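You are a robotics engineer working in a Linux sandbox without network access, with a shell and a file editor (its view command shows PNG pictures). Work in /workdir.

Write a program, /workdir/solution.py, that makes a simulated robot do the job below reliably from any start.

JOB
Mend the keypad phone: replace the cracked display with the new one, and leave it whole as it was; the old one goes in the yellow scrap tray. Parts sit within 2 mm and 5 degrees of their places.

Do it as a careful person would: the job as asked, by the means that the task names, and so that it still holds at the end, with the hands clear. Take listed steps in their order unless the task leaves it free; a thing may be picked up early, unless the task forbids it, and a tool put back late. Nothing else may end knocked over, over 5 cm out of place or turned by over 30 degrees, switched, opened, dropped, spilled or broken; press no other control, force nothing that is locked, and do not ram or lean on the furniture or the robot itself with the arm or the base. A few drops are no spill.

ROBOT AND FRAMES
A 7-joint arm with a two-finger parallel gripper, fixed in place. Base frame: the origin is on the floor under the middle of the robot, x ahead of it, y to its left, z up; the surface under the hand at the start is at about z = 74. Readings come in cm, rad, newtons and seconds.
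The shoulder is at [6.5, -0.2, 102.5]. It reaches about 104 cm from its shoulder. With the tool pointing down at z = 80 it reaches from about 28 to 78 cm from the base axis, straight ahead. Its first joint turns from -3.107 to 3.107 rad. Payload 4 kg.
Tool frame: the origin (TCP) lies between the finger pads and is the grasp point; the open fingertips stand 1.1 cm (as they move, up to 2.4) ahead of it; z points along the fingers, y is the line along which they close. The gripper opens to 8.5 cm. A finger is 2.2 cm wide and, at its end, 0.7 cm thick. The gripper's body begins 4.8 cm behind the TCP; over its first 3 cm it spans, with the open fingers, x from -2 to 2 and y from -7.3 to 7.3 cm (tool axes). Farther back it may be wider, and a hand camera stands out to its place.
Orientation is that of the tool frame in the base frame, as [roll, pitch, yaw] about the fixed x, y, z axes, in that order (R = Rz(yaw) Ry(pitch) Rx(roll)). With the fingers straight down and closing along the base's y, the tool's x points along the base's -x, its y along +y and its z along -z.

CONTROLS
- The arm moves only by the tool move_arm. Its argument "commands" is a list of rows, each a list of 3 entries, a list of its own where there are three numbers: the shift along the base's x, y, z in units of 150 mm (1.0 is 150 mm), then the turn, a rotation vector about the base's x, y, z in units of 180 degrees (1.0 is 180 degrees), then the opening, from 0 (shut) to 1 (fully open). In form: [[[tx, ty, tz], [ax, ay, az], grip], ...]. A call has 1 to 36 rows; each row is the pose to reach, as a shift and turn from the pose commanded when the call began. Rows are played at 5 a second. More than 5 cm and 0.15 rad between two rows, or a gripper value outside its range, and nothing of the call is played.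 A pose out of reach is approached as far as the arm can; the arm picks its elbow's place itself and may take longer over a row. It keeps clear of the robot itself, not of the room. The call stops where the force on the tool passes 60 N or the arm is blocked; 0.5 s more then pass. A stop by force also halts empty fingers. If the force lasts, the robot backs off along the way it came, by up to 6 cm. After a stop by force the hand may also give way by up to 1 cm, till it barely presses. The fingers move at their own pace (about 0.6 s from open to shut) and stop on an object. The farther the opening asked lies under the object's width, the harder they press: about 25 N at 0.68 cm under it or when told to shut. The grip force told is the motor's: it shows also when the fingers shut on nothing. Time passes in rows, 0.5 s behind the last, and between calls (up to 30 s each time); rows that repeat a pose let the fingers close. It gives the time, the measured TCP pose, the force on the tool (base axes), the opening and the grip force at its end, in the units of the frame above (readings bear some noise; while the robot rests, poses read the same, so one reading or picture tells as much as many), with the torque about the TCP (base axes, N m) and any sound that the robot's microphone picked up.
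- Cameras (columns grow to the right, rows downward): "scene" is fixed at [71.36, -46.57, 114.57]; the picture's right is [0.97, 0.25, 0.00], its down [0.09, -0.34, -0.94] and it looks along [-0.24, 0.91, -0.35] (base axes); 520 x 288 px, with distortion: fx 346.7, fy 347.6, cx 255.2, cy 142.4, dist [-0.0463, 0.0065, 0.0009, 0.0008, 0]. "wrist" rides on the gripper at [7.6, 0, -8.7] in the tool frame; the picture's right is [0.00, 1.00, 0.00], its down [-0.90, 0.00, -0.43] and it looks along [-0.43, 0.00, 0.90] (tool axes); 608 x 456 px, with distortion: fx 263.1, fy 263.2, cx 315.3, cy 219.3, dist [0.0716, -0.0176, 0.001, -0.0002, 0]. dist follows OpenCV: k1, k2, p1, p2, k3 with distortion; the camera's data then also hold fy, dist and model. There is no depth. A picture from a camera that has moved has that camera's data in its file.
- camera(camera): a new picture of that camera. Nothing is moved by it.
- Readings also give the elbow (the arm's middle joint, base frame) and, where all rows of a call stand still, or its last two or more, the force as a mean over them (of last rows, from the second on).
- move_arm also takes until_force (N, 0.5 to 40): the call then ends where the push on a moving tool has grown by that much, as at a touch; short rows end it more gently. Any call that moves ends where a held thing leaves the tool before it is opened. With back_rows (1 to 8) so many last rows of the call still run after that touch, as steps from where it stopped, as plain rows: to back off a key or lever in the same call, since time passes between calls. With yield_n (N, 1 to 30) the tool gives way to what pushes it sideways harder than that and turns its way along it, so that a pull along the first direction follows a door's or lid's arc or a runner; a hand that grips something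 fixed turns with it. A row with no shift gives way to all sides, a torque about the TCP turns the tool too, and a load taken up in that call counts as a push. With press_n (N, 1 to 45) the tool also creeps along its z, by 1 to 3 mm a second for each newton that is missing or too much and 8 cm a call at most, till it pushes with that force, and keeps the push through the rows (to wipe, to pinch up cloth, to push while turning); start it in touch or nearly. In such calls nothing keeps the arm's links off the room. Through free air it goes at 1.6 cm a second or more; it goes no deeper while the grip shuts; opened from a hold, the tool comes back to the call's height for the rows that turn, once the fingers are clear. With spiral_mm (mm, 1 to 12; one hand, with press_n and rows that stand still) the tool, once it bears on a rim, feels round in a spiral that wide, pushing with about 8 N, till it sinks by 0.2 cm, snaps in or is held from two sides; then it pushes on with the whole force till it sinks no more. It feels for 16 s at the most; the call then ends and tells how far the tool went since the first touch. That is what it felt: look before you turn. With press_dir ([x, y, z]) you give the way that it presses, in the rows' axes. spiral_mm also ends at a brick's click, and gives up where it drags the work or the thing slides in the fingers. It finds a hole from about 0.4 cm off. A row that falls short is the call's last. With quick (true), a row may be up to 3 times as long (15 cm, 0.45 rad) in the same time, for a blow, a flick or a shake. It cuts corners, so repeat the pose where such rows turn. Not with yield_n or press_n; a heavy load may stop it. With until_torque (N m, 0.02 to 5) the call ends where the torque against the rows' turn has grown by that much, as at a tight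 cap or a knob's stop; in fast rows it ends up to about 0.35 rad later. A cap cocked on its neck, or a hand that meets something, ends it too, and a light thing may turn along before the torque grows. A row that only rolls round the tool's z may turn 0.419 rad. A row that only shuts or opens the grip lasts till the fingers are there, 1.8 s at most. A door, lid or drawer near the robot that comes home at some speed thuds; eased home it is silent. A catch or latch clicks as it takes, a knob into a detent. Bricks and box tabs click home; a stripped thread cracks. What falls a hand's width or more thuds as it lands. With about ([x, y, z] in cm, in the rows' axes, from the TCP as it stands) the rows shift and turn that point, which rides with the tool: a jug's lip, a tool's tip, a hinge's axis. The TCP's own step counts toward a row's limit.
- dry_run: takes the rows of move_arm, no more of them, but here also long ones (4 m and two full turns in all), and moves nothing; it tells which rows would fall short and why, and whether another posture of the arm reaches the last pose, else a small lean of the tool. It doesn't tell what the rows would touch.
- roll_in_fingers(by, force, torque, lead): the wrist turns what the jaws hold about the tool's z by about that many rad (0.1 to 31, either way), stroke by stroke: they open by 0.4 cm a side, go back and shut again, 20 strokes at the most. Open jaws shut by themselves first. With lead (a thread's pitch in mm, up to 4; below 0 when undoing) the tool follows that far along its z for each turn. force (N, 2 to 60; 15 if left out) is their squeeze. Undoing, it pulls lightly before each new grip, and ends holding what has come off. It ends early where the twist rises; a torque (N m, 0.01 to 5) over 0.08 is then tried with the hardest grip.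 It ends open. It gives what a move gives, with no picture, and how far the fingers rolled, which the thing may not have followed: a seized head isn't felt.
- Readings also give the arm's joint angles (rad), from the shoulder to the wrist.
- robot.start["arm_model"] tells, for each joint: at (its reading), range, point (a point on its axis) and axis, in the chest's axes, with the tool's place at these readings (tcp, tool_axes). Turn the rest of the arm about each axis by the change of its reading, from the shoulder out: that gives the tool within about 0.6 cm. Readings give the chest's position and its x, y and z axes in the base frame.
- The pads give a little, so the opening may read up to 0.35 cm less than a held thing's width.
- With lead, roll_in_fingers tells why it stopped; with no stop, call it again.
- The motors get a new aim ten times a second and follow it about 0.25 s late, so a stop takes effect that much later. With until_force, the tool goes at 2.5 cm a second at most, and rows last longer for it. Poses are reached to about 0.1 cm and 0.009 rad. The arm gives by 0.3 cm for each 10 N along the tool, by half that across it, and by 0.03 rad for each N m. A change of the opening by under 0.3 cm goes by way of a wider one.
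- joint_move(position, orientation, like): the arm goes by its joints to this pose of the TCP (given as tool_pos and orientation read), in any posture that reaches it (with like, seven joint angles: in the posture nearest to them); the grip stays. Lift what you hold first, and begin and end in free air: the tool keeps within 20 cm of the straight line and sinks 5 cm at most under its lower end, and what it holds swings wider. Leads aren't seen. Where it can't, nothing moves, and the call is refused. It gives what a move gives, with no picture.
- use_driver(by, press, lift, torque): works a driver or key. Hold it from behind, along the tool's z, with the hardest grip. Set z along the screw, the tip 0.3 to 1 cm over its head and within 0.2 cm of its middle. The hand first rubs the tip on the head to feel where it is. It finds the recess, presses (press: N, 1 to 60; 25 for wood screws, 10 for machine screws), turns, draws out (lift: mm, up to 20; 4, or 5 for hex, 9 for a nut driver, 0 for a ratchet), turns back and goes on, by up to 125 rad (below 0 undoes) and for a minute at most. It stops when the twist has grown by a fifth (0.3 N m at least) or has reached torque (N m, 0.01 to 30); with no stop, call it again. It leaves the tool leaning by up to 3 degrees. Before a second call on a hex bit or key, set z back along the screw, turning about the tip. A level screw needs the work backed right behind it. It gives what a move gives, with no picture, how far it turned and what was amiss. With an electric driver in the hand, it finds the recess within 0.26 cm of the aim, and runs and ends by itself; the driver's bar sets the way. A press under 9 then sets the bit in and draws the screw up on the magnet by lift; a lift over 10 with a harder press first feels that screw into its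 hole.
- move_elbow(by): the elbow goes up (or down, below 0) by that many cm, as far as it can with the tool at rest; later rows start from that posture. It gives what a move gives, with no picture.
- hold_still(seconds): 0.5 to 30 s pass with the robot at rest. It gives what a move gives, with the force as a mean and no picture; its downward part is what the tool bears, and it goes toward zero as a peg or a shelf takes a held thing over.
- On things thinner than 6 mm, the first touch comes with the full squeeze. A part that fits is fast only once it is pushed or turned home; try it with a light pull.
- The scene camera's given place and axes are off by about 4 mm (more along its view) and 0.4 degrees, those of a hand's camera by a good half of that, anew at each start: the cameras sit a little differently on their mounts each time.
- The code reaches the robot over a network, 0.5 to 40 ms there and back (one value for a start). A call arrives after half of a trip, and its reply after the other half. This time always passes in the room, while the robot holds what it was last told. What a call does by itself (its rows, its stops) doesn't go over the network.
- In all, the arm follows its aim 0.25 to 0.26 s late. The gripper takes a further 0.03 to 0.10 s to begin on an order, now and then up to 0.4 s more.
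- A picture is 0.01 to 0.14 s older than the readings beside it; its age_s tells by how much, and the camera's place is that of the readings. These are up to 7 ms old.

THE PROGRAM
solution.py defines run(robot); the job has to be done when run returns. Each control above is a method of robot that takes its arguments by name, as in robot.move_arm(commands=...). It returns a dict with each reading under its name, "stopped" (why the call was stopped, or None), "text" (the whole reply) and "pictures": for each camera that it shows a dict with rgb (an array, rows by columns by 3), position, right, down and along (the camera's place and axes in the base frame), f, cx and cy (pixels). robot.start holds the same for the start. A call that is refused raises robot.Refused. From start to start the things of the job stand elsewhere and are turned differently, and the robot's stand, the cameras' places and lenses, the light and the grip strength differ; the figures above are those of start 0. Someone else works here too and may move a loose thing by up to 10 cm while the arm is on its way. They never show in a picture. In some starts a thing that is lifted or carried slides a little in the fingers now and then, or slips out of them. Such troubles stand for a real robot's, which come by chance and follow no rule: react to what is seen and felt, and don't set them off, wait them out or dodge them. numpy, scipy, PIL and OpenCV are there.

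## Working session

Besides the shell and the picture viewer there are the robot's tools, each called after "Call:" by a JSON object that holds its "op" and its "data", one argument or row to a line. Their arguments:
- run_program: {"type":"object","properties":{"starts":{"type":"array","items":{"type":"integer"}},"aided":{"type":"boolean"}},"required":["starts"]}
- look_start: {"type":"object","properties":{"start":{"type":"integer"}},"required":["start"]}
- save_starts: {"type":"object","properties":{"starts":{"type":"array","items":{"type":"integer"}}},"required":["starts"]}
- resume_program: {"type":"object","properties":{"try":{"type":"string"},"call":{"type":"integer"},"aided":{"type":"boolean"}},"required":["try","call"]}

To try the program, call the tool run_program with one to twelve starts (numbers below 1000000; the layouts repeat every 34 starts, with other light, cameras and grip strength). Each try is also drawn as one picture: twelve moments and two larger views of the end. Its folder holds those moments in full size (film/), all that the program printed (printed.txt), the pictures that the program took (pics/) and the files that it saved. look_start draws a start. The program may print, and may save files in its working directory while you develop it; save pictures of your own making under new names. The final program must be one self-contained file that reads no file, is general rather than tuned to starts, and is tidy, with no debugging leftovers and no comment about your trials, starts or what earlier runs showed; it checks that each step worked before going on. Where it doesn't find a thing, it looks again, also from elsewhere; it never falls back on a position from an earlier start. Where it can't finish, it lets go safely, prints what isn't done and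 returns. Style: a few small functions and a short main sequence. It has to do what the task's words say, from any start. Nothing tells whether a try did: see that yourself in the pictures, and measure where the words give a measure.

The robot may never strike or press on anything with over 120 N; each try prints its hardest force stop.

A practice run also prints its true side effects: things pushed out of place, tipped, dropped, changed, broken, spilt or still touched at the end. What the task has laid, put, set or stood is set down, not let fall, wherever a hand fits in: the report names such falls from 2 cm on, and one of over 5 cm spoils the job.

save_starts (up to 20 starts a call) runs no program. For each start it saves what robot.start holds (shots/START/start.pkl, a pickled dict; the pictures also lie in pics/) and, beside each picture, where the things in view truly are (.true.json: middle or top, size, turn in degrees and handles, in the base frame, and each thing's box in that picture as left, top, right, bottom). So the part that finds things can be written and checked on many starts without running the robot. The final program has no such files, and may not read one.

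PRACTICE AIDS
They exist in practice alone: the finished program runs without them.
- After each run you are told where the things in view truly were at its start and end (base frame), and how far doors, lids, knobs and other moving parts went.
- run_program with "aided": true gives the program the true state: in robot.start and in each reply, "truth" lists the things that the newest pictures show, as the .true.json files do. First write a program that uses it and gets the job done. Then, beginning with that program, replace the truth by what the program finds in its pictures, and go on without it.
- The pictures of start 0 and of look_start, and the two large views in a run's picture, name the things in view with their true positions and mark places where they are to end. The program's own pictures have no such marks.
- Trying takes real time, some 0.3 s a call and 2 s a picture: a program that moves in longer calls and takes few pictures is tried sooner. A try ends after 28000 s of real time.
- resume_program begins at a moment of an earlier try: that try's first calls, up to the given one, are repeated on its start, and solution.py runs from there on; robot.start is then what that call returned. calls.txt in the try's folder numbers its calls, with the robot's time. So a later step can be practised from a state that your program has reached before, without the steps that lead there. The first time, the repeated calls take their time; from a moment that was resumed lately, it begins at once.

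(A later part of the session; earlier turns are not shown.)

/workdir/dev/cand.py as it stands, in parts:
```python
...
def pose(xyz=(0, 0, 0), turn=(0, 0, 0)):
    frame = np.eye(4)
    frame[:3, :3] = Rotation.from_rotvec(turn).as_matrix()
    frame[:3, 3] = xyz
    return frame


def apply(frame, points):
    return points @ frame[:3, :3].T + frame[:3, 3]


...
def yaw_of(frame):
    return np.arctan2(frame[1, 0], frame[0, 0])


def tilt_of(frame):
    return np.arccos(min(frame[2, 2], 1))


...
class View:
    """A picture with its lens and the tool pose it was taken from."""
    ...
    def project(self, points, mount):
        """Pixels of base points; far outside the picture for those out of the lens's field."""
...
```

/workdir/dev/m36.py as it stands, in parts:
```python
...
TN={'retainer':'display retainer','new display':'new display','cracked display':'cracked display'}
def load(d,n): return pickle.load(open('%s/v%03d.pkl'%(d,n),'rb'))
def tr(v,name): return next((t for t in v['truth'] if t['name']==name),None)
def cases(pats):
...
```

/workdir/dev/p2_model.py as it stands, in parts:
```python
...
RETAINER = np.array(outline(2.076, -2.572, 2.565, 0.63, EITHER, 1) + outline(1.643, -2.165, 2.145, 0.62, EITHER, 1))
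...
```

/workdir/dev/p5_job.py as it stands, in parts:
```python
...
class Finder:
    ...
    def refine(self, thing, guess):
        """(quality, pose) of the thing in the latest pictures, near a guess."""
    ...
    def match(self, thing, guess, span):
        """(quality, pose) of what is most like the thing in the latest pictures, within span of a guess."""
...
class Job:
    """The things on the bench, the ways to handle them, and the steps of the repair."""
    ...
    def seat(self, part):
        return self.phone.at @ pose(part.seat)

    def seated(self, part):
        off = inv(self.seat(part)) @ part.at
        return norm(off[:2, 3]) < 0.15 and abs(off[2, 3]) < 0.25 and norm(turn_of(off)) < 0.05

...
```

```bash
cd /workdir; for s in 74 81 83 78 97; do echo == $s; grep -E "FLIP|MISHAP|pick|touched|MOVED|reach|gripped|REGRIP|HOME" runs/030_start$s/log.txt | cut -c1-190; done
```

```text
== 74
#63 pick front shell lean 0.00 grip 0
#76 gripped 5.02 23.90 [0.41 1.17 0.31] [0.   0.03 0.04]
#81 touched [0.73 0.1  0.05] rel [18.85 -7.13  0.03] [-0.1 -0.4  0.1] ERR [-0.04  0.01  0.02] yaw -0.2 tilt 0
#96 pick retainer lean 0.00 grip 0
#106 gripped 4.18 22.70 [-0.28  0.66  0.32] [-0.01 -0.06  0.05]
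#112 touched [ 0.29 -0.73  1.41] rel [11.04 -4.03 -0.01] [-0.  -0.  -0.2] ERR [ 0.   -0.05 -0.02] yaw 0.6 tilt 0
#133 pick cracked display lean 0.00 grip 0
#141 gripped 3.60 24.60 [ 0.35 -0.33  0.13] [-0.04  0.01 -0.04]
#147 touched [ 0.1  -0.58  1.51] rel [39.08  0.06  0.54] [ 0.1 -0.4  0.2] ERR [ 0.06 -0.05 -0.07] yaw -0.1 tilt 0
#162 FLIP new display
#162 pick new display lean 0.00 grip 0
#172 gripped 3.63 24.10 [ 0.05  0.14 -0.09] [-0.02 -0.01  0.08]
#178 touched [ 0.31 -0.5  -0.15] rel [11.01  3.49 -0.  ] [ 0.1 -0.2 -0.3] ERR [ 0.01 -0.02 -0.12] yaw -0.5 tilt 0
#187 FLIP new display
#187 pick new display lean 1.05 grip 1
#199 gripped 3.59 23.80 [-0.74 -0.34  1.32] [-0.01 -0.01  0.09]
#218 FLIP new display
#218 pick new display lean 0.00 grip 0
#225 gripped 3.57 23.50 [-0.09  0.51  1.39] [-0.03  0.02  0.12]
#231 touched [-0.2   0.43  0.09] rel [11.03  3.43 -0.03] [ 0.  -0.1  0.1] ERR [ 0.02  0.05 -0.04] yaw -0.2 tilt 0
#240 FLIP new display
#240 pick new display lean 1.05 grip 1
#256 gripped 3.60 23.80 [-0.27  0.46  1.17] [0.04 0.08 0.09]
#260 touched [ 0.45 -0.06  0.5 ] rel [11.09  5.65  2.38] [   0.1  148.7 -101.1] ERR [0.03 0.08 2.36] yaw -0.2 tilt 112
   #260 MOVED new display [48.5, 38.5, 76.2] [47.2, 37.2, 74.2] 135.0 135.0 180
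#282 pick new display lean 1.05 grip 1
#290 gripped 3.59 23.60 [-0.31  1.22  0.93] [-0.04 -0.01  0.1 ]
#294 touched [ 0.45  0.82 -0.46] rel [11.01  6.11  2.68] [  -0.   148.9 -100.9] ERR [-0.04  0.1   2.66] yaw 179.8 tilt 69
   #294 MOVED new display [48.8, 38.8, 76.2] [47.5, 37.5, 74.2] -45.0 -45.0 0
#316 pick new display lean 0.00 grip 0
#327 gripped 3.62 24.50 [-0.08 -0.28  0.43] [0.02 0.03 0.11]
#357 FLIP retainer
#357 pick retainer lean 0.00 grip 0
#367 gripped 4.20 23.40 [ 0.06 -0.15  0.59] [0.01 0.04 0.03]
#373 touched [ 0.27 -0.4   0.84] rel [10.85  3.54 -0.01] [-0.   0.1  0.2] ERR [ 0.01  0.02 -0.02] yaw -0.1 tilt 0
#382 FLIP retainer
#382 pick retainer lean 1.05 grip 1
#389 gripped 4.15 24.30 [ 0.24 -0.28  0.2 ] [-0.05  0.03  0.07]
#393 touched [ 0.31 -0.18  1.45] rel [10.8   5.86  2.66] [  -0.6  149.2 -100.5] ERR [-0.03  0.36  2.64] yaw 0.1 tilt 112
   #393 MOVED display retainer [48.3, 38.6, 76.5] [46.8, 37.1, 74.3] 135.0 135.0 180
#421 pick retainer lean 1.05 grip 1
#433 gripped 4.16 23.50 [-0.22  0.32 -0.01] [-0.02 -0.    0.04]
#437 touched [0.2  0.24 0.54] rel [10.84  5.8   2.67] [  -0.1 -149.1  100.8] ERR [-0.07  0.36  2.65] yaw 180.6 tilt 67
   #437 MOVED display retainer [48.3, 38.5, 76.5] [46.9, 37.1, 74.3] -46.0 -46.0 0
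#459 pick retainer lean 0.00 grip 0
#471 gripped 4.17 22.70 [-0.14  0.25  0.41] [0.   0.02 0.03]
#531 pick front shell lean 0.00 grip 0
#540 gripped 5.07 24.50 [ 0.23 -0.31  0.08] [ 0.03 -0.    0.04]
== 81
#50 pick front shell lean 0.00 grip 0
#58 gripped 5.04 39.40 [-0.08  0.01  0.77] [-0.    0.03  0.07]
#64 touched [-0.54  0.23  0.57] rel [18.99 -7.04 -0.  ] [0.  0.1 0. ] ERR [-0.05 -0.   -0.01] yaw -0.1 tilt 0
#79 pick retainer lean 0.00 grip 0
#91 gripped 4.16 37.70 [-0.26  1.31  0.32] [-0.01  0.05  0.08]
#97 touched [ 0.18 -0.07  0.75] rel [11.16 -3.97 -0.02] [-0.1 -0.3  0.1] ERR [ 0.02 -0.02 -0.03] yaw -0.1 tilt 0
#118 pick cracked display lean 0.00 grip 0
#126 gripped 3.57 37.90 [-0.15 -0.28  0.82] [-0.01  0.05  0.02]
#132 touched [-0.41 -0.12  0.37] rel [38.91  0.02  0.46] [0.3 0.  0.1] ERR [-0.01  0.01 -0.05] yaw -0.0 tilt 0
#147 FLIP new display
#147 pick new display lean 0.00 grip 0
#154 gripped 3.61 40.00 [-0.16  0.12 -0.02] [-0.03 -0.03 -0.01]
#160 touched [-0.35 -0.17  0.68] rel [11.03  3.46  0.14] [ 0.1 -0.3 -0.3] ERR [-0.02 -0.02  0.03] yaw -0.4 tilt 0
#169 FLIP new display
#169 pick new display lean 1.05 grip 1
#180 gripped 3.60 37.80 [-0.32  0.36  1.25] [-0.07  0.01  0.12]
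#184 touched [-0.14 -0.29  0.71] rel [11.    5.76  2.34] [   1.   149.2 -100.6] ERR [-0.04  0.16  2.33] yaw 0.3 tilt 112
   #184 MOVED new display [45.0, 42.1, 76.2] [43.8, 40.9, 74.2] 134.0 134.0 180
#212 pick new display lean 0.00 grip 4
   #213 MOVED new display [43.8, 40.9, 74.2] [49.0, 42.3, 74.2] 134.0 134.0 180
#217 MISHAP the new display has moved
#238 pick new display lean 0.00 grip 0
#247 gripped 3.61 38.30 [ 0.05 -0.05  0.96] [-0.03 -0.03  0.09]
#253 touched [ 0.43 -0.53  0.72] rel [11.07  3.62  0.  ] [0.2 0.1 0.1] ERR [ 0.02 -0.01 -0.01] yaw -180.1 tilt 180
#268 pick new display lean 1.05 grip 1
#275 gripped 3.60 39.70 [-0.48  0.87  1.18] [-0.01  0.03  0.08]
#279 touched [-0.59 -0.56 -0.82] rel [11.09  5.84  2.32] [   0.5 -149.4  100.4] ERR [-0.01  0.17  2.31] yaw 180.1 tilt 68
   #279 MOVED new display [45.1, 42.1, 76.2] [43.9, 40.9, 74.2] -45.0 -45.0 0
#295 pick new display lean 0.00 grip 0
#302 gripped 3.59 38.50 [0.33 0.19 1.17] [0.01 0.   0.09]
#335 FLIP retainer
#335 pick retainer lean 0.00 grip 0
#343 gripped 4.16 39.60 [ 0.24  0.11 -0.08] [ 0.01 -0.04  0.  ]
#349 touched [ 0.09 -1.33  0.46] rel [11.12  3.44 -0.02] [ 0. -0.  0.] ERR [-0.    0.02 -0.03] yaw -0.1 tilt 0
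#358 FLIP retainer
#358 pick retainer lean 1.05 grip 1
#366 gripped 4.16 37.20 [-0.36 -0.25  0.61] [-0.04  0.03  0.01]
#370 touched [-0.17 -0.13  1.4 ] rel [11.07  5.71  2.69] [  -0.1  149.  -100.8] ERR [-0.05  0.31  2.68] yaw -0.0 tilt 112
   #370 MOVED display retainer [44.9, 41.9, 76.5] [43.4, 40.4, 74.3] 135.0 135.0 180
#398 pick retainer lean 1.05 grip 1
#407 gripped 4.17 35.90 [ 0.15 -0.06 -0.1 ] [-0.02 -0.04 -0.02]
#411 touched [-1.    0.21  0.31] rel [11.09  5.46  2.68] [  -0.4  149.  -100.7] ERR [-0.02  0.35  2.66] yaw 180.1 tilt 68
   #411 MOVED display retainer [44.7, 41.7, 76.5] [43.3, 40.3, 74.3] -45.0 -45.0 0
#433 pick retainer lean 0.00 grip 0
#442 gripped 4.16 37.60 [0.1  0.01 0.26] [-0.02  0.04  0.05]
#507 pick front shell lean 0.00 grip 0
#514 gripped 5.02 40.50 [-0.21 -0.21  0.46] [-0.02 -0.01 -0.06]
== 83
#58 pick front shell lean 0.00 grip 0
#72 gripped 5.03 19.20 [ 0.21 -0.3   0.01] [ 0.03 -0.02  0.03]
#78 touched [-0.12  0.79  0.91] rel [19.21 -6.96  0.04] [ 0.1 -0.3  0.1] ERR [0.01 0.01 0.05] yaw 0.1 tilt 0
#93 pick retainer lean 0.00 grip 0
#101 gripped 4.15 18.70 [ 0.08  0.09 -0.08] [-0.    0.04  0.04]
#106 touched [ 0.67 -0.87 -0.01] rel [11.04 -3.87 -0.02] [ 0.1  0.1 -0.2] ERR [-0.01 -0.08 -0.01] yaw -0.2 tilt 0
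#121 FLIP cracked display
#121 pick cracked display lean 0.00 grip 0
#130 gripped 3.60 20.00 [ 0.11 -0.29  0.2 ] [-0.01  0.06 -0.  ]
#134 touched [-0.66  0.78  0.13] rel [10.88  3.03  0.09] [0.1 0.2 0.2] ERR [-0.02  0.04 -0.  ] yaw 0.2 tilt 0
#143 FLIP cracked display
#143 pick cracked display lean 1.05 grip 1
#155 gripped 3.62 18.90 [0.14 0.97 0.92] [-0.02  0.03  0.09]
#159 touched [ 0.11  1.91 -3.15] rel [10.83  5.2   2.28] [  -0.8  148.8 -100.7] ERR [-0.01  0.15  2.29] yaw 0.6 tilt 112
   #159 MOVED cracked display [40.9, 45.4, 76.2] [39.7, 44.1, 74.2] 135.0 135.0 180
#187 pick cracked display lean 0.00 grip 0
#199 gripped 3.59 19.60 [-0.38  0.96  1.39] [0.01 0.04 0.06]
#207 touched [0.34 0.07 1.73] rel [38.81 -0.14  0.39] [ 0.1 -0.   0.2] ERR [ 0.05 -0.02 -0.  ] yaw -178.8 tilt 180
#222 FLIP new display
#222 pick new display lean 0.00 grip 0
#229 gripped 3.60 19.00 [0.13 0.29 0.25] [ 0.03 -0.02 -0.04]
#235 touched [-0.55 -0.62  0.66] rel [11.11  2.99  0.09] [-0.1 -0.1 -0.3] ERR [-0.01  0.07 -0.01] yaw -0.3 tilt 1
#244 FLIP new display
#244 pick new display lean 1.05 grip 1
#256 gripped 3.60 19.80 [-0.06  0.23  0.73] [-0.05 -0.04  0.08]
#260 touched [-0.76  0.25  0.66] rel [11.    5.26  2.28] [  -0.5 -149.3  100.5] ERR [-0.05  0.15  2.28] yaw 0.7 tilt 112
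   #260 MOVED new display [41.1, 45.3, 76.2] [39.9, 44.1, 74.2] 134.0 134.0 180
#283 pick new display lean 0.00 grip 4
#292 gripped 4.60 19.50 [0.   0.62 0.95] [-0.01 -0.11  0.07]
#298 touched [ 0.27 -0.44 -0.4 ] rel [11.02  2.94  0.03] [0.  0.  0.2] ERR [0.03 0.15 0.04] yaw 0.2 tilt 180
#313 pick new display lean 1.05 grip 1
#323 gripped 3.61 19.10 [ 0.68 -0.32  0.95] [-0.   -0.06  0.08]
#327 touched [-0.41 -0.43  0.74] rel [10.98  5.02  2.28] [   0.   149.2 -100.6] ERR [-0.    0.1   2.29] yaw -0.0 tilt 68
   #327 MOVED new display [40.9, 45.2, 76.2] [39.7, 43.9, 74.2] 135.0 135.0 0
#343 pick new display lean 0.00 grip 3
   #344 MOVED new display [39.7, 43.9, 74.2] [43.3, 39.2, 74.2] 135.0 145.0 0
#348 MISHAP the new display has moved
#369 pick new display lean 0.00 grip 5
   #378 MOVED red front shell [38.3, 30.9, 74.6] [38.4, 31.0, 74.9] -45.0 -45.0 3
   #382 MOVED red front shell [38.3, 31.0, 74.7] [40.1, 32.8, 78.8] -45.0 -45.0 52
   #383 MOVED red front shell [40.1, 32.8, 78.8] [39.9, 32.5, 78.6] -45.0 -45.0 48
   #384 MOVED red front shell [39.9, 32.5, 78.6] [38.4, 31.0, 74.6] -45.0 -44.0 0
#385 MISHAP the fingers missed the new display
   #386 MOVED red front shell [38.4, 31.0, 74.6] [38.1, 30.5, 74.6] -44.0 -43.0 0
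#400 pick new display lean 0.00 grip 7
   #413 MOVED red front shell [38.0, 30.5, 74.8] [38.6, 30.8, 74.6] -43.0 -40.0 0
#414 MISHAP the fingers missed the new display
   #414 MOVED red front shell [38.6, 30.8, 74.6] [38.5, 30.5, 74.6] -40.0 -40.0 0
#429 pick new display lean 0.00 grip 3
#439 gripped 4.59 19.40 [-0.09  0.05  0.6 ] [-0.03 -0.01  0.1 ]
#444 touched [-0.31  0.47  1.78] rel [11.06  2.45  0.02] [0.3 0.1 0.2] ERR [-0.    0.01  0.03] yaw 0.2 tilt 0
#459 pick new display lean 0.00 grip 0
#468 gripped 3.61 19.80 [0.35 0.3  0.79] [-0.04  0.04  0.08]
#499 FLIP retainer
#499 pick retainer lean 0.00 grip 0
#506 gripped 4.17 18.90 [0.28 0.03 0.06] [-0.06 -0.02  0.02]
#512 touched [ 0.15 -0.21  0.87] rel [11.1   3.08 -0.02] [ 0.2 -0.4 -0.1] ERR [ 0.11  0.02 -0.01] yaw -0.2 tilt 1
#521 FLIP retainer
#521 pick retainer lean 1.05 grip 1
#530 gripped 4.16 19.40 [0.11 0.17 0.52] [-0.01 -0.02  0.02]
#534 touched [ 0.66 -0.31  0.93] rel [10.97  5.36  2.64] [  -1.2  148.4 -101.5] ERR [-0.02  0.31  2.65] yaw -0.3 tilt 111
   #534 MOVED display retainer [41.0, 45.3, 76.5] [39.5, 43.7, 74.3] 136.0 136.0 180
#556 pick retainer lean 0.00 grip 0
#565 MISHAP the fingers missed the retainer
#580 pick retainer lean 1.05 grip 1
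   #588 MOVED display retainer [39.4, 43.8, 74.3] [39.2, 44.0, 74.3] 136.0 135.0 180
#589 gripped 4.15 18.50 [ 0.16 -0.17 -0.02] [-0.02  0.01  0.06]
#593 touched [-0.09  0.7   0.42] rel [10.61  5.26  2.6 ] [  -1.   148.7 -101.1] ERR [-0.07  0.33  2.61] yaw 179.5 tilt 68
   #593 MOVED display retainer [40.7, 45.4, 76.5] [39.2, 44.0, 74.3] -44.0 -44.0 0
#615 pick retainer lean 0.00 grip 0
#624 gripped 4.14 19.80 [ 0.26 -0.26 -0.19] [ 0.01 -0.04  0.02]
#687 pick front shell lean 0.00 grip 0
#699 gripped 5.04 20.30 [-0.14  0.46  0.05] [ 0.   -0.02 -0.11]
#762 MISHAP the hand was stopped in row 3: the held thing left the tool
== 78
#57 pick front shell lean 0.00 grip 0
#64 gripped 5.03 27.30 [-1.16  0.02  0.7 ] [0.   0.01 0.03]
#70 touched [0.04 0.27 1.28] rel [19.01 -7.06  0.02] [ 0.  -0.1 -0.1] ERR [ 0.01  0.05 -0.02] yaw -0.1 tilt 0
#85 pick retainer lean 0.00 grip 0
#92 gripped 4.18 27.70 [-0.3   0.48  0.39] [-0.01  0.06 -0.01]
#97 touched [ 0.12 -0.19  0.27] rel [11.05 -3.94  0.01] [ 0.  -0.   0.1] ERR [ 0.03 -0.   -0.03] yaw 0.0 tilt 0
#118 pick cracked display lean 0.00 grip 0
#125 gripped 3.59 28.70 [-0.51 -0.09  0.49] [0.05 0.03 0.03]
#132 touched [ 0.89 -0.69  0.97] rel [39.07  0.03  0.47] [ 0.  -0.   0.1] ERR [-0.01  0.04 -0.07] yaw 0.0 tilt 0
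#147 FLIP new display
#147 pick new display lean 0.00 grip 0
#155 gripped 3.58 29.30 [0.09 0.32 0.05] [-0.04 -0.02 -0.02]
#161 touched [0.21 2.29 0.2 ] rel [11.05  2.56  0.15] [ 0.2  0.1 -0. ] ERR [ 0.04 -0.01  0.  ] yaw -0.1 tilt 1
#170 FLIP new display
#170 pick new display lean 1.05 grip 1
#180 gripped 3.60 30.30 [-0.97 -1.    1.3 ] [-0.01 -0.07  0.13]
#184 touched [-0.62 -0.98 -1.78] rel [10.96  4.9   2.26] [  -0.4  149.1 -100.8] ERR [-0.04  0.21  2.22] yaw 0.2 tilt 112
   #184 MOVED new display [51.4, 41.5, 76.2] [50.1, 40.3, 74.2] 135.0 135.0 180
#212 pick new display lean 1.05 grip 1
#221 gripped 3.58 29.80 [ 0.13 -0.12  0.01] [ 0.06 -0.01  0.12]
#225 touched [ 0.36 -0.63 -1.57] rel [11.01  5.19  2.24] [   0.9  149.3 -100.2] ERR [0.01 0.07 2.19] yaw 180.5 tilt 65
   #225 MOVED new display [51.7, 41.8, 76.1] [50.5, 40.7, 74.2] -46.0 -46.0 0
#241 pick new display lean 0.00 grip 0
#250 gripped 3.58 27.90 [1.2  0.29 1.48] [-0.   -0.06  0.13]
#279 FLIP retainer
#279 pick retainer lean 0.00 grip 0
#287 gripped 4.16 28.50 [-0.09  0.53 -0.37] [ 0.03 -0.01  0.05]
#292 touched [ 0.2  -0.15  0.38] rel [10.98 -1.53 -0.02] [-0.1  0.3 -0.2] ERR [-0.04  0.01 -0.06] yaw -0.3 tilt 1
#301 FLIP retainer
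#301 pick retainer lean 1.05 grip 1
#309 gripped 4.16 28.00 [-0.07  0.4  -0.49] [-0.   -0.03 -0.  ]
#313 touched [0.75 0.86 1.01] rel [11.06  0.66  2.67] [  -0.3 -149.5  100.3] ERR [0.04 0.37 2.63] yaw -0.2 tilt 112
   #313 MOVED display retainer [48.3, 38.4, 76.5] [46.8, 36.9, 74.3] 135.0 135.0 180
#341 pick retainer lean 1.05 grip 1
#351 gripped 4.17 26.50 [ 0.16 -0.23  0.25] [-0.06  0.03 -0.03]
#355 touched [-0.02  0.4   1.19] rel [11.01  0.44  2.74] [   0.1  149.2 -100.2] ERR [-0.08  0.35  2.69] yaw 180.0 tilt 68
   #355 MOVED display retainer [48.2, 38.2, 76.5] [46.8, 36.8, 74.3] -45.0 -45.0 0
#377 pick retainer lean 0.00 grip 0
#384 gripped 4.16 28.10 [-0.14  0.    0.25] [ 0.01 -0.05 -0.01]
#445 pick front shell lean 0.00 grip 0
#455 gripped 5.00 28.10 [-0.27  0.06 -0.04] [ 0.   -0.05  0.03]
== 97
#59 pick front shell lean 0.00 grip 0
#71 gripped 5.02 30.50 [ 0.36 -0.14  0.68] [ 0.    0.04 -0.01]
#77 touched [ 0.38 -0.03  1.01] rel [18.96 -7.   -0.01] [-0.  -0.   0.1] ERR [ 0.03 -0.02 -0.04] yaw 0.2 tilt 0
#92 pick retainer lean 0.00 grip 0
#100 gripped 4.17 28.80 [-0.11  0.3  -0.  ] [-0.    0.02 -0.03]
#106 touched [-0.1  -0.54 -0.78] rel [10.97 -3.85  0.02] [-0.1 -0.1  0.1] ERR [-0.03  0.02 -0.01] yaw 0.2 tilt 0
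#121 FLIP cracked display
#121 pick cracked display lean 0.00 grip 0
#135 gripped 3.60 29.00 [0.03 0.18 0.23] [ 0.07 -0.    0.04]
#139 touched [-0.66 -0.16 -0.33] rel [11.04  3.13  0.08] [-0.1 -0.   0.1] ERR [-0.06 -0.01 -0.05] yaw 0.2 tilt 0
#148 FLIP cracked display
#148 pick cracked display lean 1.05 grip 1
#158 gripped 3.59 30.10 [-0.21  0.21  0.99] [ 0.   -0.01  0.1 ]
#162 touched [-1.45  0.76  0.43] rel [11.08  5.43  2.3 ] [  -1.   148.7 -101.2] ERR [-0.02  0.17  2.27] yaw -0.2 tilt 112
   #162 MOVED cracked display [41.3, 45.4, 76.2] [40.0, 44.2, 74.2] 136.0 136.0 180
#184 pick cracked display lean 0.00 grip 3
   #186 MOVED cracked display [40.0, 44.2, 74.2] [42.4, 48.8, 74.2] 136.0 138.0 180
#192 MISHAP the cracked display has moved
#213 pick cracked display lean 0.00 grip 0
#227 gripped 3.58 30.20 [ 0.06 -0.09  0.69] [ 0.02 -0.01  0.13]
#235 touched [1.24 0.42 0.58] rel [39.11 -0.21  0.41] [ 0.1 -0.3 -0.2] ERR [ 0.02  0.12 -0.02] yaw -180.0 tilt 180
#250 FLIP new display
#250 pick new display lean 0.00 grip 0
#257 gripped 3.62 30.20 [0.05 0.02 0.16] [ 0.03  0.03 -0.08]
#262 touched [-0.59 -0.23  0.31] rel [10.65  3.07  0.18] [ 0.1  0.1 -0.1] ERR [-0.02  0.07  0.05] yaw 0.1 tilt 1
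#271 FLIP new display
#271 pick new display lean 1.05 grip 1
#279 gripped 3.63 29.90 [-0.47 -0.4   1.38] [ 0.09 -0.04  0.09]
#283 touched [ 0.08 -0.86 -0.39] rel [10.76  5.43  2.3 ] [  -0.2  148.9 -100.6] ERR [0.08 0.17 2.26] yaw -0.6 tilt 112
   #283 MOVED new display [41.0, 45.7, 76.2] [39.8, 44.5, 74.2] 136.0 136.0 180
#305 pick new display lean 1.05 grip 1
#313 gripped 3.59 30.60 [ 0.38 -1.12  1.09] [-0.   -0.03  0.12]
#317 touched [-0.49  0.31  0.39] rel [10.75  5.86  2.35] [  -1.2  149.1 -100.4] ERR [0.04 0.16 2.32] yaw 179.9 tilt 68
   #317 MOVED new display [41.3, 46.0, 76.2] [40.1, 44.7, 74.2] -44.0 -44.0 0
#339 pick new display lean 0.00 grip 0
#355 gripped 3.63 30.60 [ 0.41 -0.48  0.15] [-0.15  0.01  0.13]
#391 FLIP retainer
#391 pick retainer lean 0.00 grip 0
#399 gripped 4.16 29.70 [0.19 0.57 0.16] [-0.03 -0.02  0.01]
#405 touched [ 0.03 -0.01  0.44] rel [10.93  3.06 -0.01] [ 0.   0.  -0.1] ERR [ 0.03  0.11 -0.04] yaw -0.0 tilt 0
#414 FLIP retainer
#414 pick retainer lean 1.05 grip 1
#423 gripped 4.17 28.50 [-0.33 -0.07  0.38] [-0.01 -0.11  0.06]
#427 touched [-0.62 -0.27  0.91] rel [10.8   5.35  2.66] [  -1.9  148.7 -100.5] ERR [-0.03  0.49  2.63] yaw -0.6 tilt 112
   #427 MOVED display retainer [40.8, 45.3, 76.5] [39.3, 43.8, 74.3] 137.0 137.0 180
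#455 pick retainer lean 1.05 grip 1
#462 gripped 4.16 29.00 [-0.18 -0.12  0.14] [-0.06 -0.01  0.1 ]
#466 touched [-0.25  0.39  0.93] rel [10.69  5.16  2.71] [  -2.7  148.8 -100.3] ERR [-0.01  0.31  2.67] yaw 180.8 tilt 68
   #466 MOVED display retainer [40.7, 45.4, 76.5] [39.3, 43.9, 74.3] -44.0 -44.0 0
#488 pick retainer lean 0.00 grip 0
#502 gripped 4.15 28.60 [ 0.15  0.07 -0.31] [-0.03  0.02  0.01]
#533 pick retainer lean 0.00 grip 0
#544 MISHAP the fingers missed the retainer
#553 pick retainer lean 0.00 grip 2
#565 gripped 4.33 34.10 [ 0.53 -0.65  0.53] [ 0.04  0.02 -0.05]
#569 touched [-1.   -1.03 -0.3 ] rel [11.45  2.91  0.17] [-0.1 -0.4  0. ] ERR [-0.05  0.05  0.14] yaw 0.1 tilt 5
   #569 MOVED display retainer [39.9, 43.4, 74.6] [39.9, 43.4, 74.3] -45.0 -45.0 0
#584 pick retainer lean 0.00 grip 0
#594 gripped 4.16 28.80 [-0.09 -0.11  0.11] [-0.    0.07  0.01]
#666 pick front shell lean 0.00 grip 0
#678 gripped 5.06 30.80 [-0.31 -0.05  0.13] [ 0.    0.03 -0.01]
```

```bash
cd /workdir; sed -n '/^#534 touched/,/^#593/p' runs/030_start83/log.txt | cut -c1-190; echo; sed -n '/^#687 pick/,$p' runs/030_start83/log.txt | cut -c1-190; echo; awk '$1>=750 && $1<=770' runs/030_start83/moves.txt | cut -c1-230; echo; sed -n '/^#488 pick/,/^#594/p' runs/030_start97/log.txt | cut -c1-190
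```

```text
#534 touched [ 0.66 -0.31  0.93] rel [10.97  5.36  2.64] [  -1.2  148.4 -101.5] ERR [-0.02  0.31  2.65] yaw -0.3 tilt 111
   #534 MOVED display retainer [41.0, 45.3, 76.5] [39.5, 43.7, 74.3] 136.0 136.0 180
#544 sight retainer 17 88 0.65 rel [11.23  3.33  0.51] [  0.3 -29.6   0.9] ERR [0.17 0.48 0.51] yaw -180.2 tilt 180
#544 sight retainer 17 88 0.67 rel [11.24  3.33  0.49] [ -0.5 -29.6   1. ] ERR [0.17 0.48 0.49] yaw -179.9 tilt 180
#550 sight phone 17 1 0.69 rel [ 0.02 -0.01  0.  ] [ 0.  0. -0.] ERR [-0.01  0.12  0.01] yaw -0.1 tilt 0
#550 sight phone 17 1 0.69 rel [ 0.02 -0.01  0.  ] [ 0.  0. -0.] ERR [-0.01  0.12  0.01] yaw -0.1 tilt 0
#556 sight retainer 17 114 0.72 rel [11.17  3.27  0.76] [ 2.7 -7.8  0.8] ERR [0.13 0.4  0.77] yaw -180.5 tilt 180
#556 sight retainer 17 140 0.80 rel [10.9   3.31  0.75] [5.8 1.7 0. ] ERR [-0.14  0.44  0.76] yaw -181.0 tilt 180
#556 OFF retainer [10.9   0.91 -2.84] [5.8 1.7 0. ]
#556 pick retainer lean 0.00 grip 0
#562 stays retainer 0.64 0.60 rel [10.82  3.3   0.75] [5.8 1.7 0.9] ERR [-0.22  0.44  0.76] yaw -180.1 tilt 180
#565 MISHAP the fingers missed the retainer
#574 sight phone 17 1 0.70 rel [-0. -0.  0.] [ 0.  0. -0.] ERR [-0.02  0.12  0.01] yaw -0.1 tilt 0
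#574 sight phone 17 1 0.70 rel [-0. -0.  0.] [ 0.  0. -0.] ERR [-0.02  0.12  0.01] yaw -0.1 tilt 0
#580 sight retainer 17 114 0.85 rel [10.65  2.9  -0.03] [0.  0.  0.2] ERR [-0.26  0.03 -0.03] yaw -180.9 tilt 180
#580 sight retainer 17 28 0.85 rel [10.65  2.91 -0.03] [0.  0.  0.2] ERR [-0.26  0.03 -0.03] yaw -180.9 tilt 180
#580 OFF retainer [10.65  0.51 -3.62] [0.  0.  0.2]
#580 pick retainer lean 1.05 grip 1
#585 stays retainer 0.82 0.85 rel [10.67  2.85  0.  ] [ 0.   0.  -0.5] ERR [-0.23 -0.02  0.01] yaw -181.6 tilt 180
   #588 MOVED display retainer [39.4, 43.8, 74.3] [39.2, 44.0, 74.3] 136.0 135.0 180
#589 gripped 4.15 18.50 [ 0.16 -0.17 -0.02] [-0.02  0.01  0.06]
   #593 ["stopped in row 22: the force on the tool changed by as much as was asked; the commanded pose now lies on the row's line, as far along as the tool got"]
#593 touched [-0.09  0.7   0.42] rel [10.61  5.26  2.6 ] [  -1.   148.7 -101.1] ERR [-0.07  0.33  2.61] yaw 179.5 tilt 68

#687 pick front shell lean 0.00 grip 0
#696 stays front shell 0.91 rel [19.72 -7.49 -0.03] [0.  0.  5.5] ERR [-0.03 -0.09 -0.02] yaw -0.5 tilt 0
#699 gripped 5.04 20.30 [-0.14  0.46  0.05] [ 0.   -0.02 -0.11]
#704 stays phone 0.50 rel [-0.01  0.    0.  ] [0. 0. 0.] ERR [-0.03  0.12  0.01] yaw -0.0 tilt 0
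#704 held front shell 0.72 [-0.02 -0.03  0.02] [ 0.4 -0.3  0.2] rel [-0.26  0.1   4.8 ] [-0.  -0.3  0.2] ERR [-0.07  0.01  0.11] yaw 0.2 tilt 0
   #720 ['heard: snap']
#723 lowered -0.01 [-0.54 -2.2   7.96] snap [ 0.02 -0.02  0.01]
#737 sight phone 17 1 0.79 rel [-0.   -0.02  0.  ] [ 0.  0. -0.] ERR [-0.02  0.1   0.01] yaw -0.1 tilt 0
#737 sight phone 17 1 0.79 rel [-0.   -0.02  0.  ] [ 0.  0. -0.] ERR [-0.02  0.1   0.01] yaw -0.1 tilt 0
#737 sight front shell 17 14 0.93 rel [-0.02  0.01  3.35] [0.  0.  0.3] ERR [-0.04 -0.03  0.06] yaw 0.2 tilt 0
#737 sight front shell 17 14 0.93 rel [-0.02  0.01  3.35] [0.  0.  0.3] ERR [-0.04 -0.03  0.06] yaw 0.2 tilt 0
#737 OFF front shell [-0.02  0.01  0.05] [0.   0.   0.27]
#744 stays phone 0.72 rel [-0.    0.01  0.  ] [0.  0.  0.1] ERR [-0.03  0.11  0.01] yaw 0.1 tilt 0
#761 pressed -0.05 [-0.66 -0.43 12.74] snap
   #762 ['stopped in row 3: the held thing left the tool; the commanded pose is now the measured one']
#762 MISHAP the hand was stopped in row 3: the held thing left the tool
#770 sight phone 17 1 0.80 rel [0.01 0.01 0.  ] [0. 0. 0.] ERR [-0.01  0.11  0.01] yaw -0.0 tilt 0
#770 sight phone 17 1 0.80 rel [0.01 0.01 0.  ] [0. 0. 0.] ERR [-0.01  0.11  0.01] yaw -0.0 tilt 0
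#770 sight front shell 17 14 0.93 rel [-0.02  0.    3.34] [0.  0.  0.3] ERR [-0.03 -0.03  0.04] yaw 0.3 tilt 0
#770 sight front shell 17 14 0.93 rel [-0.02  0.    3.34] [0.  0.  0.3] ERR [-0.03 -0.03  0.04] yaw 0.3 tilt 0
#770 OFF front shell [-0.02  0.    0.04] [0.   0.   0.31]
#778 stays phone 0.71 rel [-0.04 -0.01  0.  ] [0. 0. 0.] ERR [-0.05  0.1   0.01] yaw -0.0 tilt 0
#793 pressed -0.12 [-0.24 -0.4  12.27] snap

750 1120.2 [0.   0.29 4.65] [0.2 0.1 0.2] F [-0.5 -0.3  0.1] gap 3.75 [29.86 49.68 80.94] elbow [22.42, 25.72, 131.02] j7 -0.459 
751 1121.3 [-0.01  0.27  4.54] [0.2 0.1 0.2] F [-0.2  0.1  0. ] gap 3.75 [29.84 49.68 80.83] elbow [22.42, 25.72, 131.02] j7 -0.461 
752 1122.5 [0.03 0.29 4.44] [0.2 0.1 0.2] F [-0.   0.3 -0.2] gap 3.75 [29.88 49.66 80.73] elbow [22.33, 26.11, 131.04] j7 -0.461 
753 1123.6 [0.02 0.32 4.41] [0.2 0.1 0.2] F [-0.6 -0.1  1.7] gap 3.75 [29.89 49.69 80.7 ] elbow [22.33, 26.11, 131.04] j7 -0.461 
754 1124.7 [0.02 0.32 4.4 ] [0.2 0.1 0.2] F [-0.4 -0.8  3.8] gap 3.75 [29.89 49.69 80.69] elbow [22.33, 26.11, 131.04] j7 -0.461 
755 1125.8 [0.02 0.32 4.4 ] [0.3 0.1 0.2] F [-0.6  0.7  5.4] gap 3.75 [29.89 49.69 80.69] elbow [22.33, 26.11, 131.04] j7 -0.461 
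756 1127.0 [0.02 0.32 4.4 ] [0.3 0.1 0.2] F [-0.7  0.4  5.6] gap 3.75 [29.89 49.69 80.69] elbow [22.33, 26.11, 131.04] j7 -0.461 
757 1128.1 [-0.04  0.3   4.37] [0.2 0.1 0.2] F [-0.1 -1.2  8.6] gap 3.81 [29.84 49.72 80.66] elbow [22.33, 26.11, 131.04] j7 -0.461 
758 1129.2 [-0.04  0.3   4.37] [0.2 0.1 0.2] F [ 0.1 -2.1  9. ] gap 3.81 [29.84 49.72 80.66] elbow [22.33, 26.11, 131.04] j7 -0.461 
759 1130.9 [-0.09  0.38  4.39] [0.4 0.  0.2] F [ 0.2 -1.3 10.9] gap 3.86 [29.85 49.81 80.67] elbow [22.53, 26.11, 130.99] j7 -0.464 
760 1132.0 [-0.09  0.39  4.39] [0.5 0.  0.2] F [-0.9 -0.2 11.1] gap 3.86 [29.85 49.81 80.67] elbow [22.53, 26.11, 130.99] j7 -0.463 
761 1133.2 [-0.09  0.39  4.39] [0.5 0.  0.2] F [-0.2 -0.8 12.7] gap 3.86 [29.85 49.81 80.67] elbow [22.55, 26.01, 130.88] j7 -0.464 
762 1134.3 [0.08 0.12 4.52] [ 0.1 -0.1  0.2] F [-0.9  0.3  0.1] gap 3.7 [29.79 49.52 80.82] elbow [22.59, 26.04, 130.91] j7 -0.461 ['stopped in row 3: the held thing left the tool; the commanded pose is now the measured one']
763 1135.9 [0.08 0.11 4.63] [ 0.  -0.1  0.2] F [-0.4  0.   0.1] gap 4.67 [29.79 49.51 80.79] elbow [22.32, 25.79, 131.5] j7 -0.461 
764 1137.0 [0.01 0.15 6.68] [ 0.  -0.1  0.2] F [-0.9 -0.8  0.1] gap 4.67 [29.77 49.59 82.84] elbow [22.1, 25.07, 132.0] j7 -0.456 
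765 1138.5 [-1.89 -3.37  9.37] [22.4  3.8 19.7] F [-0.9 -0.5 -0.4] gap 8.54 [25.75 48.07 84.38] elbow [16.27, 19.7, 138.47] j7 -0.421 
766 1139.5 [-1.88 -3.33  9.33] [22.6  3.9 19.6] F [-0.2  0.2  0. ] gap 8.54 [25.79 48.09 84.34] elbow [16.27, 19.7, 138.47] j7 -0.422 
768 1140.8 [2.87 0.87 9.83] [ 0.3 -0.  19.6] F [-0.9  0.3  0.1] gap 8.54 [32.29 48.07 84.93] elbow [23.99, 22.73, 132.81] j7 -0.108 
769 1141.8 [2.87 0.86 9.79] [ 0.3 -0.2 19.6] F [-0.5  0.1 -0. ] gap 8.54 [32.28 48.06 84.89] elbow [24.05, 23.03, 132.91] j7 -0.11 

#488 pick retainer lean 0.00 grip 0
#497 stays retainer 0.91 0.55 rel [10.76  2.83 -0.03] [0.  0.  1.6] ERR [ 0.01  0.04 -0.06] yaw 0.8 tilt 0
#502 gripped 4.15 28.60 [ 0.15  0.07 -0.31] [-0.03  0.02  0.01]
#507 stays phone 0.70 rel [-0.01 -0.02  0.  ] [0. 0. 0.] ERR [-0.01  0.13 -0.03] yaw 0.2 tilt 0
#507 held retainer 0.74 [-0.04 -0.1  -0.08] [-0.5 -0.2  0.1] rel [0.07 2.46 4.75] [-0.7 -0.4  0.3] ERR [-0.01 -0.15 -0.18] yaw 0.5 tilt 0
   #516 ['heard: snap']
#519 lowered -0.05 [ 0.51 -1.52  7.28] snap [-0.   -0.    0.05]
#533 sight phone 17 1 0.77 rel [0.01 0.02 0.  ] [ 0.   0.  -0.1] ERR [ 0.01  0.16 -0.03] yaw 0.1 tilt 0
#533 sight phone 17 1 0.77 rel [0.01 0.02 0.  ] [ 0.   0.  -0.1] ERR [ 0.01  0.16 -0.03] yaw 0.1 tilt 0
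#533 sight retainer 17 88 0.74 rel [-0.01  2.45  3.54] [ 3.5 -1.  -0.3] ERR [-0.01  0.06 -0.1 ] yaw -0.2 tilt 0
#533 sight retainer 17 88 0.74 rel [-0.03  2.51  3.38] [ 7.6  0.  -0.4] ERR [-0.03  0.13 -0.25] yaw -0.3 tilt 0
#533 OFF retainer [-0.03  0.11 -0.21] [ 7.63  0.01 -0.41]
#533 pick retainer lean 0.00 grip 0
#541 stays retainer 0.74 0.55 rel [-0.05  2.51  3.38] [ 7.6  0.  -0.6] ERR [-0.05  0.12 -0.25] yaw -0.5 tilt 0
#544 MISHAP the fingers missed the retainer
#553 sight phone 17 1 0.76 rel [0.01 0.   0.  ] [ 0.  0. -0.] ERR [ 0.02  0.17 -0.03] yaw 0.0 tilt 0
#553 sight phone 17 1 0.76 rel [0.01 0.   0.  ] [ 0.  0. -0.] ERR [ 0.02  0.17 -0.03] yaw 0.0 tilt 0
#553 sight retainer 17 58 0.75 rel [-0.02  2.49  3.42] [ 7.9 -0.1 -0.5] ERR [-0.    0.11 -0.22] yaw -0.4 tilt 0
#553 sight retainer 17 58 0.75 rel [-0.02  2.49  3.42] [ 7.9 -0.1 -0.5] ERR [-0.    0.11 -0.22] yaw -0.4 tilt 0
#553 OFF retainer [-0.02  0.09 -0.17] [ 7.91 -0.12 -0.48]
#553 pick retainer lean 0.00 grip 2
#558 stays retainer 0.37 0.37 rel [-0.02  2.45  3.41] [ 7.9 -0.1 -1.1] ERR [ 0.    0.08 -0.22] yaw -1.0 tilt 0
#565 gripped 4.33 34.10 [ 0.53 -0.65  0.53] [ 0.04  0.02 -0.05]
   #566 ['heard: pop']
   #569 ["stopped in row 30: the force on the tool changed by as much as was asked; the commanded pose now lies on the row's line, as far along as the tool got"]
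#569 touched [-1.   -1.03 -0.3 ] rel [11.45  2.91  0.17] [-0.1 -0.4  0. ] ERR [-0.05  0.05  0.14] yaw 0.1 tilt 5
   #569 MOVED display retainer [39.9, 43.4, 74.6] [39.9, 43.4, 74.3] -45.0 -45.0 0
#578 sight phone 17 1 0.75 rel [-0.08 -0.09  0.  ] [0.  0.  0.3] ERR [ 0.01  0.14 -0.03] yaw 0.4 tilt 0
#578 sight phone 17 1 0.75 rel [-0.08 -0.09  0.  ] [0.  0.  0.3] ERR [ 0.01  0.14 -0.03] yaw 0.4 tilt 0
#584 sight retainer 17 2 0.98 rel [11.56  2.88  0.  ] [0.  0.  0.5] ERR [-0.04 -0.01 -0.03] yaw 0.8 tilt 0
#584 sight retainer 17 2 0.98 rel [11.56  2.88  0.  ] [0.  0.  0.5] ERR [-0.04 -0.01 -0.03] yaw 0.8 tilt 0
#584 OFF retainer [11.56  0.48 -3.59] [0.   0.   0.45]
#584 pick retainer lean 0.00 grip 0
#590 stays retainer 0.95 0.54 rel [11.56  2.87  0.  ] [0.  0.  0.4] ERR [-0.05 -0.02 -0.03] yaw 0.8 tilt 0
#594 gripped 4.16 28.80 [-0.09 -0.11  0.11] [-0.    0.07  0.01]
```

```bash
cd /workdir; cat dev/ofind.py; echo ------; cat dev/m36.py; echo -----; cat dev/m37.py; ls runs/030_start97/v5*.pkl; nproc
```

```text
# offline sight on saved views: ofind.py run thing n1 n2 [guess x y z]
exec(open('/workdir/dev/off.py').read())
exec(open('/workdir/dev/p4_hand.py').read()); exec(open('/workdir/dev/p5_job.py').read())
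import glob
log=lambda *a,**k:None; log_job=log
def mk(run,ns):
    vs=[lw('/workdir/runs/%s/v%03d.pkl'%(run,n)) for n in ns]
    global Hand
    class H:
        def __init__(s,r): s.mount=vs[0].mount
    Hand=H; job=Job(None); job.phone.at=vs[0].phone; f=job.finder; f.top=vs[0].phone[2,3]; f.heading=yaw_of(vs[0].phone); f.views=vs
    return job
def osight(job,thing,guess,dist=17):
    f=job.finder; f.viewed=np.r_[raised(guess,min(thing.height,4))[:3,3],dist,0]
    return f.sight(thing,guess,dist,0)
------
# replay logged sights with the candidate; compare with the truth
import sys,glob,re,os,pickle,time,types,numpy as np
from multiprocessing import Pool
from cand import *
np.set_printoptions(precision=2,suppress=True,linewidth=200)
TN={'retainer':'display retainer','new display':'new display','cracked display':'cracked display'}
def load(d,n): return pickle.load(open('%s/v%03d.pkl'%(d,n),'rb'))
def tr(v,name): return next((t for t in v['truth'] if t['name']==name),None)
def cases(pats):
    out=[]
    for d in sorted(sum((glob.glob('/workdir/runs/'+p) for p in pats),[])):
        if not os.path.exists(d+'/log.txt'): continue
        ns=sorted(int(f.split('/v')[-1][:-4]) for f in glob.glob(d+'/v*.pkl')); last={}; seen=set()
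        for l in open(d+'/log.txt'):
            m=re.match(r'#(\d+) sight (.*?) (17|27) (\d+) (\S+) rel \[(.*?)\] \[(.*?)\]',l)
            if m and m[2] in TN and (m[1],m[2]) not in seen and int(m[1]) in ns:
                n=int(m[1]); seen.add((m[1],m[2]))
                out.append((d,ns[ns.index(n)-1],n,m[2],int(m[3]),float(m[5]),np.array(m[6].split(),float),np.array(m[7].split(),float)))
    return out
class H: pass
def one(c):
    d,a,b,name,dist,q0,xyz,rv=c
    va,vb=load(d,a),load(d,b); t=tr(vb,TN[name])
    import cand
    cand.Hand=lambda r: types.SimpleNamespace(mount=vb['mount'])
    job=Job(None); job.phone.at=vb['phone']; f=job.finder; f.top=vb['phone'][2,3]; f.heading=yaw_of(vb['phone'])
    f.views=[View(v['pic'],v['tool']) for v in (va,vb)]
    part={'retainer':job.retainer,'new display':job.new,'cracked display':job.old}[name]
    guess=vb['phone']@pose(xyz,np.radians(rv))
    t0=time.process_time(); q,at=f.match(part,guess,0.6*dist); part.at=at
    err=norm(apply(at,np.array([0,0,part.height/2]))-t['centre']) if t else 99
    e0=norm(apply(guess,np.array([0,0,part.height/2]))-t['centre']) if t else 99
    return dict(d=d.split('/')[-1],n=b,name=name,dist=dist,q0=q0,q=q,e0=e0,err=err,fd=bool(f.face_down(part)),seated=bool(job.seated(part)),tilt=t['tilt'] if t else -1,z=at[2,3]-f.top,t=time.process_time()-t0,ft=np.degrees(tilt_of(at)),rel=(inv(vb['phone'])@at)[:3,3])
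if __name__=='__main__':
    cs=cases(sys.argv[2:]); rng=np.random.default_rng(0)
    per={}
    keep=[]
    for c in cs:
        k=(c[0],c[3],c[5]<0.62); per[k]=per.get(k,0)+1
        if c[5]>=0.62 or per[k]<=4: keep.append(c)
    print(len(cs),len(keep),flush=True)
    with Pool(2) as p: R=p.map(one,keep,chunksize=4)
    pickle.dump(R,open(sys.argv[1],'wb'))
-----
import pickle,sys,numpy as np
np.set_printoptions(precision=1,suppress=True)
R=pickle.load(open(sys.argv[1],'rb'))
show=lambda r: print(r['d'],r['n'],r['name'][:5],r['dist'],'q %.2f>%.2f e %.2f>%.2f'%(r['q0'],r['q'],r['e0'],r['err']),'fd',int(r['fd']),'seat',int(r['seated']),'tilt',r['tilt'],'%.0f'%r['ft'],r['rel'],'t%.0f'%r['t'])
down=[r for r in R if r['tilt']>120]; up=[r for r in R if 0<=r['tilt']<=120]
print('down',len(down),'up',len(up),'unseen',len(R)-len(down)-len(up))
for nm in ('retainer','display'):
    g=[r for r in down if nm in r['name'] and r['q']>0.62]
    if g: print(nm,'down found',len(g),'q',np.percentile([100*r['q'] for r in g],[0,10,50]),'err mm',np.percentile([10*r['err'] for r in g],[50,90,100]))
print('-- face down, doubtful'); [show(r) for r in down if r['q']<0.8 or r['err']>0.3 or not r['fd']]
print('-- face up, changed'); [show(r) for r in up if (r['q']>0.62 and (r['err']>0.3 or r['fd'] and not r['seated'])) or (r['q0']>0.62>r['q'])]
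print('-- not in view'); [show(r) for r in R if r['tilt']<0 and r['q']>0.55]
print('highest false',sorted([round(r['q'],2) for r in R if r['err']>1])[-8:],'time',np.percentile([r['t'] for r in R],[50,90,100]))
runs/030_start97/v507.pkl
runs/030_start97/v530.pkl
runs/030_start97/v533.pkl
runs/030_start97/v541.pkl
runs/030_start97/v550.pkl
runs/030_start97/v553.pkl
runs/030_start97/v558.pkl
runs/030_start97/v575.pkl
runs/030_start97/v578.pkl
runs/030_start97/v581.pkl
runs/030_start97/v584.pkl
runs/030_start97/v590.pkl
runs/030_start97/v599.pkl
2
```

```bash
cd /workdir/dev; cat p1_head.py p2_model.py p3_vision.py p4_hand.py p5_job.py | grep -v '#D$' > cand.py; cat > m42.py <<'E'
# sightings of parts in their seats: first fit and final match
from m36 import *
TN['front shell']='red front shell'
SEAT={'retainer':(0,2.4,3.59),'new display':(0,2.4,3.82),'cracked display':(0,2.4,3.82),'front shell':(0,0,3.3)}
def two(c):
    d,a,b,name,dist,q0,xyz,rv=c
    va,vb=load(d,a),load(d,b)
    import cand
    cand.Hand=lambda r: types.SimpleNamespace(mount=vb['mount'])
    job=Job(None); job.phone.at=vb['phone']; f=job.finder; f.top=vb['phone'][2,3]; f.heading=yaw_of(vb['phone'])
    f.views=[View(v['pic'],v['tool']) for v in (va,vb)]
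    job.phone.at=f.refine(job.phone,job.phone.at)[1]
    part={'retainer':job.retainer,'new display':job.new,'cracked display':job.old,'front shell':job.shell}[name]
    guess=job.seat(part)
    t=tr(vb,TN[name]) if vb['truth'] else None
    q1,a1=f.refine(part,guess); part.at=a1; s1=job.seated(part)
    q,at=f.match(part,guess,0.6*dist); q,at=f.match(part,at,0.6*dist); part.at=at
    o=lambda a:(inv(guess)@a)[:3,3]
    return dict(d=d.split('/')[-1],n=b,name=name,q0=q0,q1=q1,s1=s1,o1=o(a1),t1=np.degrees(tilt_of(a1)),q=q,s=job.seated(part),o=o(at),t=np.degrees(tilt_of(at)),tt=t and t['tilt'],tz=t and t['foot_top_z'][0]-guess[2,3])
if __name__=='__main__':
    cs=[c for c in cases(sys.argv[3:]) if c[4]==17 and c[5]>0.5 and norm(c[6]-SEAT[c[3]])<0.6 and sys.argv[2] in c[3]]
    print(len(cs),flush=True)
    with Pool(2) as p: R=p.map(two,cs,chunksize=4)
    pickle.dump(R,open(sys.argv[1],'wb'))
    print('q1',np.percentile([r['q1'] for r in R],[0,5,25,50,100]),'seated first',sum(r['s1'] for r in R),'final',sum(r['s'] for r in R))
    for r in R:
        if not r['s'] or not r['s1'] or r['q1']<0.72: print(r['d'],r['n'],r['name'][:5],'q0 %.2f | q1 %.2f'%(r['q0'],r['q1']),int(r['s1']),r['o1'],'%.1f | q %.2f'%(r['t1'],r['q']),int(r['s']),r['o'],'%.1f'%r['t'],'true',r['tt'],r['tz'] and round(r['tz'],2))
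E
ls ../runs | sed 's/_.*//' | sort | uniq -c | tr '\n' ' '; time OMP_NUM_THREADS=1 python m42.py /tmp/s1.pkl retainer '02[2-9]*' '030*'
```

```text
      1 002       1 004       1 005       1 006       1 007       1 008       1 009       1 010       1 011       2 012       8 013       2 014      12 015       6 016      12 017       8 018       8 019      12 020      12 021       1 022       1 023       1 024       1 025      12 026       1 027       2 028       6 029       5 030 30
q1 [0.71 0.75 0.87 0.89 0.99] seated first 30 final 28
030_start97 533 retai q0 0.74 | q1 0.72 1 [-0.    0.    0.07] 0.0 | q 0.74 0 [-0.03  0.11 -0.21] 7.6 true 0 0.04
030_start97 553 retai q0 0.75 | q1 0.71 1 [-0.01 -0.01  0.1 ] 0.0 | q 0.77 0 [-0.    0.03 -0.01] 3.9 true 0 0.04
real	0m56.121s
user	1m49.947s
sys	0m0.107s
```

```bash
cd /workdir/dev; time OMP_NUM_THREADS=1 python m42.py /tmp/s1.pkl retainer '01[3-9]*' '02[01]*'
```

```text
113
q1 [0.   0.77 0.88 0.94 1.  ] seated first 109 final 109
015_start16 286 retai q0 0.64 | q1 0.66 1 [ 0.   -0.02 -0.01] 0.0 | q 0.66 1 [ 0.   -0.02 -0.01] 0.0 true 0 0.04
016_start26 101 retai q0 0.92 | q1 0.00 0 [0.03 0.02 0.44] 0.0 | q 0.92 0 [ 0.54 -0.02  0.27] 8.5 true 9 -0.07
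016_start26 457 retai q0 0.74 | q1 0.00 0 [-0.06 -0.02 -0.  ] 4.8 | q 0.75 0 [ 0.02 -0.4   0.59] 3.7 true 180 0.63
016_start26 494 retai q0 0.82 | q1 0.86 0 [-0.11 -0.03 -0.04] 4.8 | q 0.88 0 [-0.11 -0.04 -0.06] 4.7 true 180 0.63
017_start36 269 retai q0 0.95 | q1 0.00 0 [-0.02  0.    0.03] 5.5 | q 0.96 0 [0.08 0.33 0.33] 6.4 true 6 0.04
real	2m5.884s
user	4m6.333s
sys	0m0.282s
```

```bash
cd /workdir/dev; cat > m43.py <<'E'
from m36 import *
from PIL import Image
d='/workdir/runs/030_start97'
ims=[]
for n in (530,533):
    v=load(d,n); view=View(v['pic'],v['tool'])
    seat=v['phone']@pose((0,2.4,3.59))
    c=view.project(apply(seat,np.array([[0,0,0.6]])),v['mount'])[0].astype(int)
    S=5; im=cv2.resize(v['pic']['rgb'][c[1]-65:c[1]+65,c[0]-70:c[0]+70],None,fx=S,fy=S,interpolation=cv2.INTER_CUBIC).copy()
    for at,col in ((seat,(0,255,0)),(v['phone']@pose([-0.03,2.51,3.38],np.radians([7.6,0,-0.4])),(255,0,255))):
        for p in view.project(apply(at,RETAINER[:,:3]),v['mount']):
            cv2.circle(im,tuple(((p-c+[70,65]+0.5)*S).astype(int).tolist()),1,col,-1)
    ims.append(im)
Image.fromarray(np.hstack(ims)).save('z1.png')
E
python m43.py
```

```text
(no output)
```

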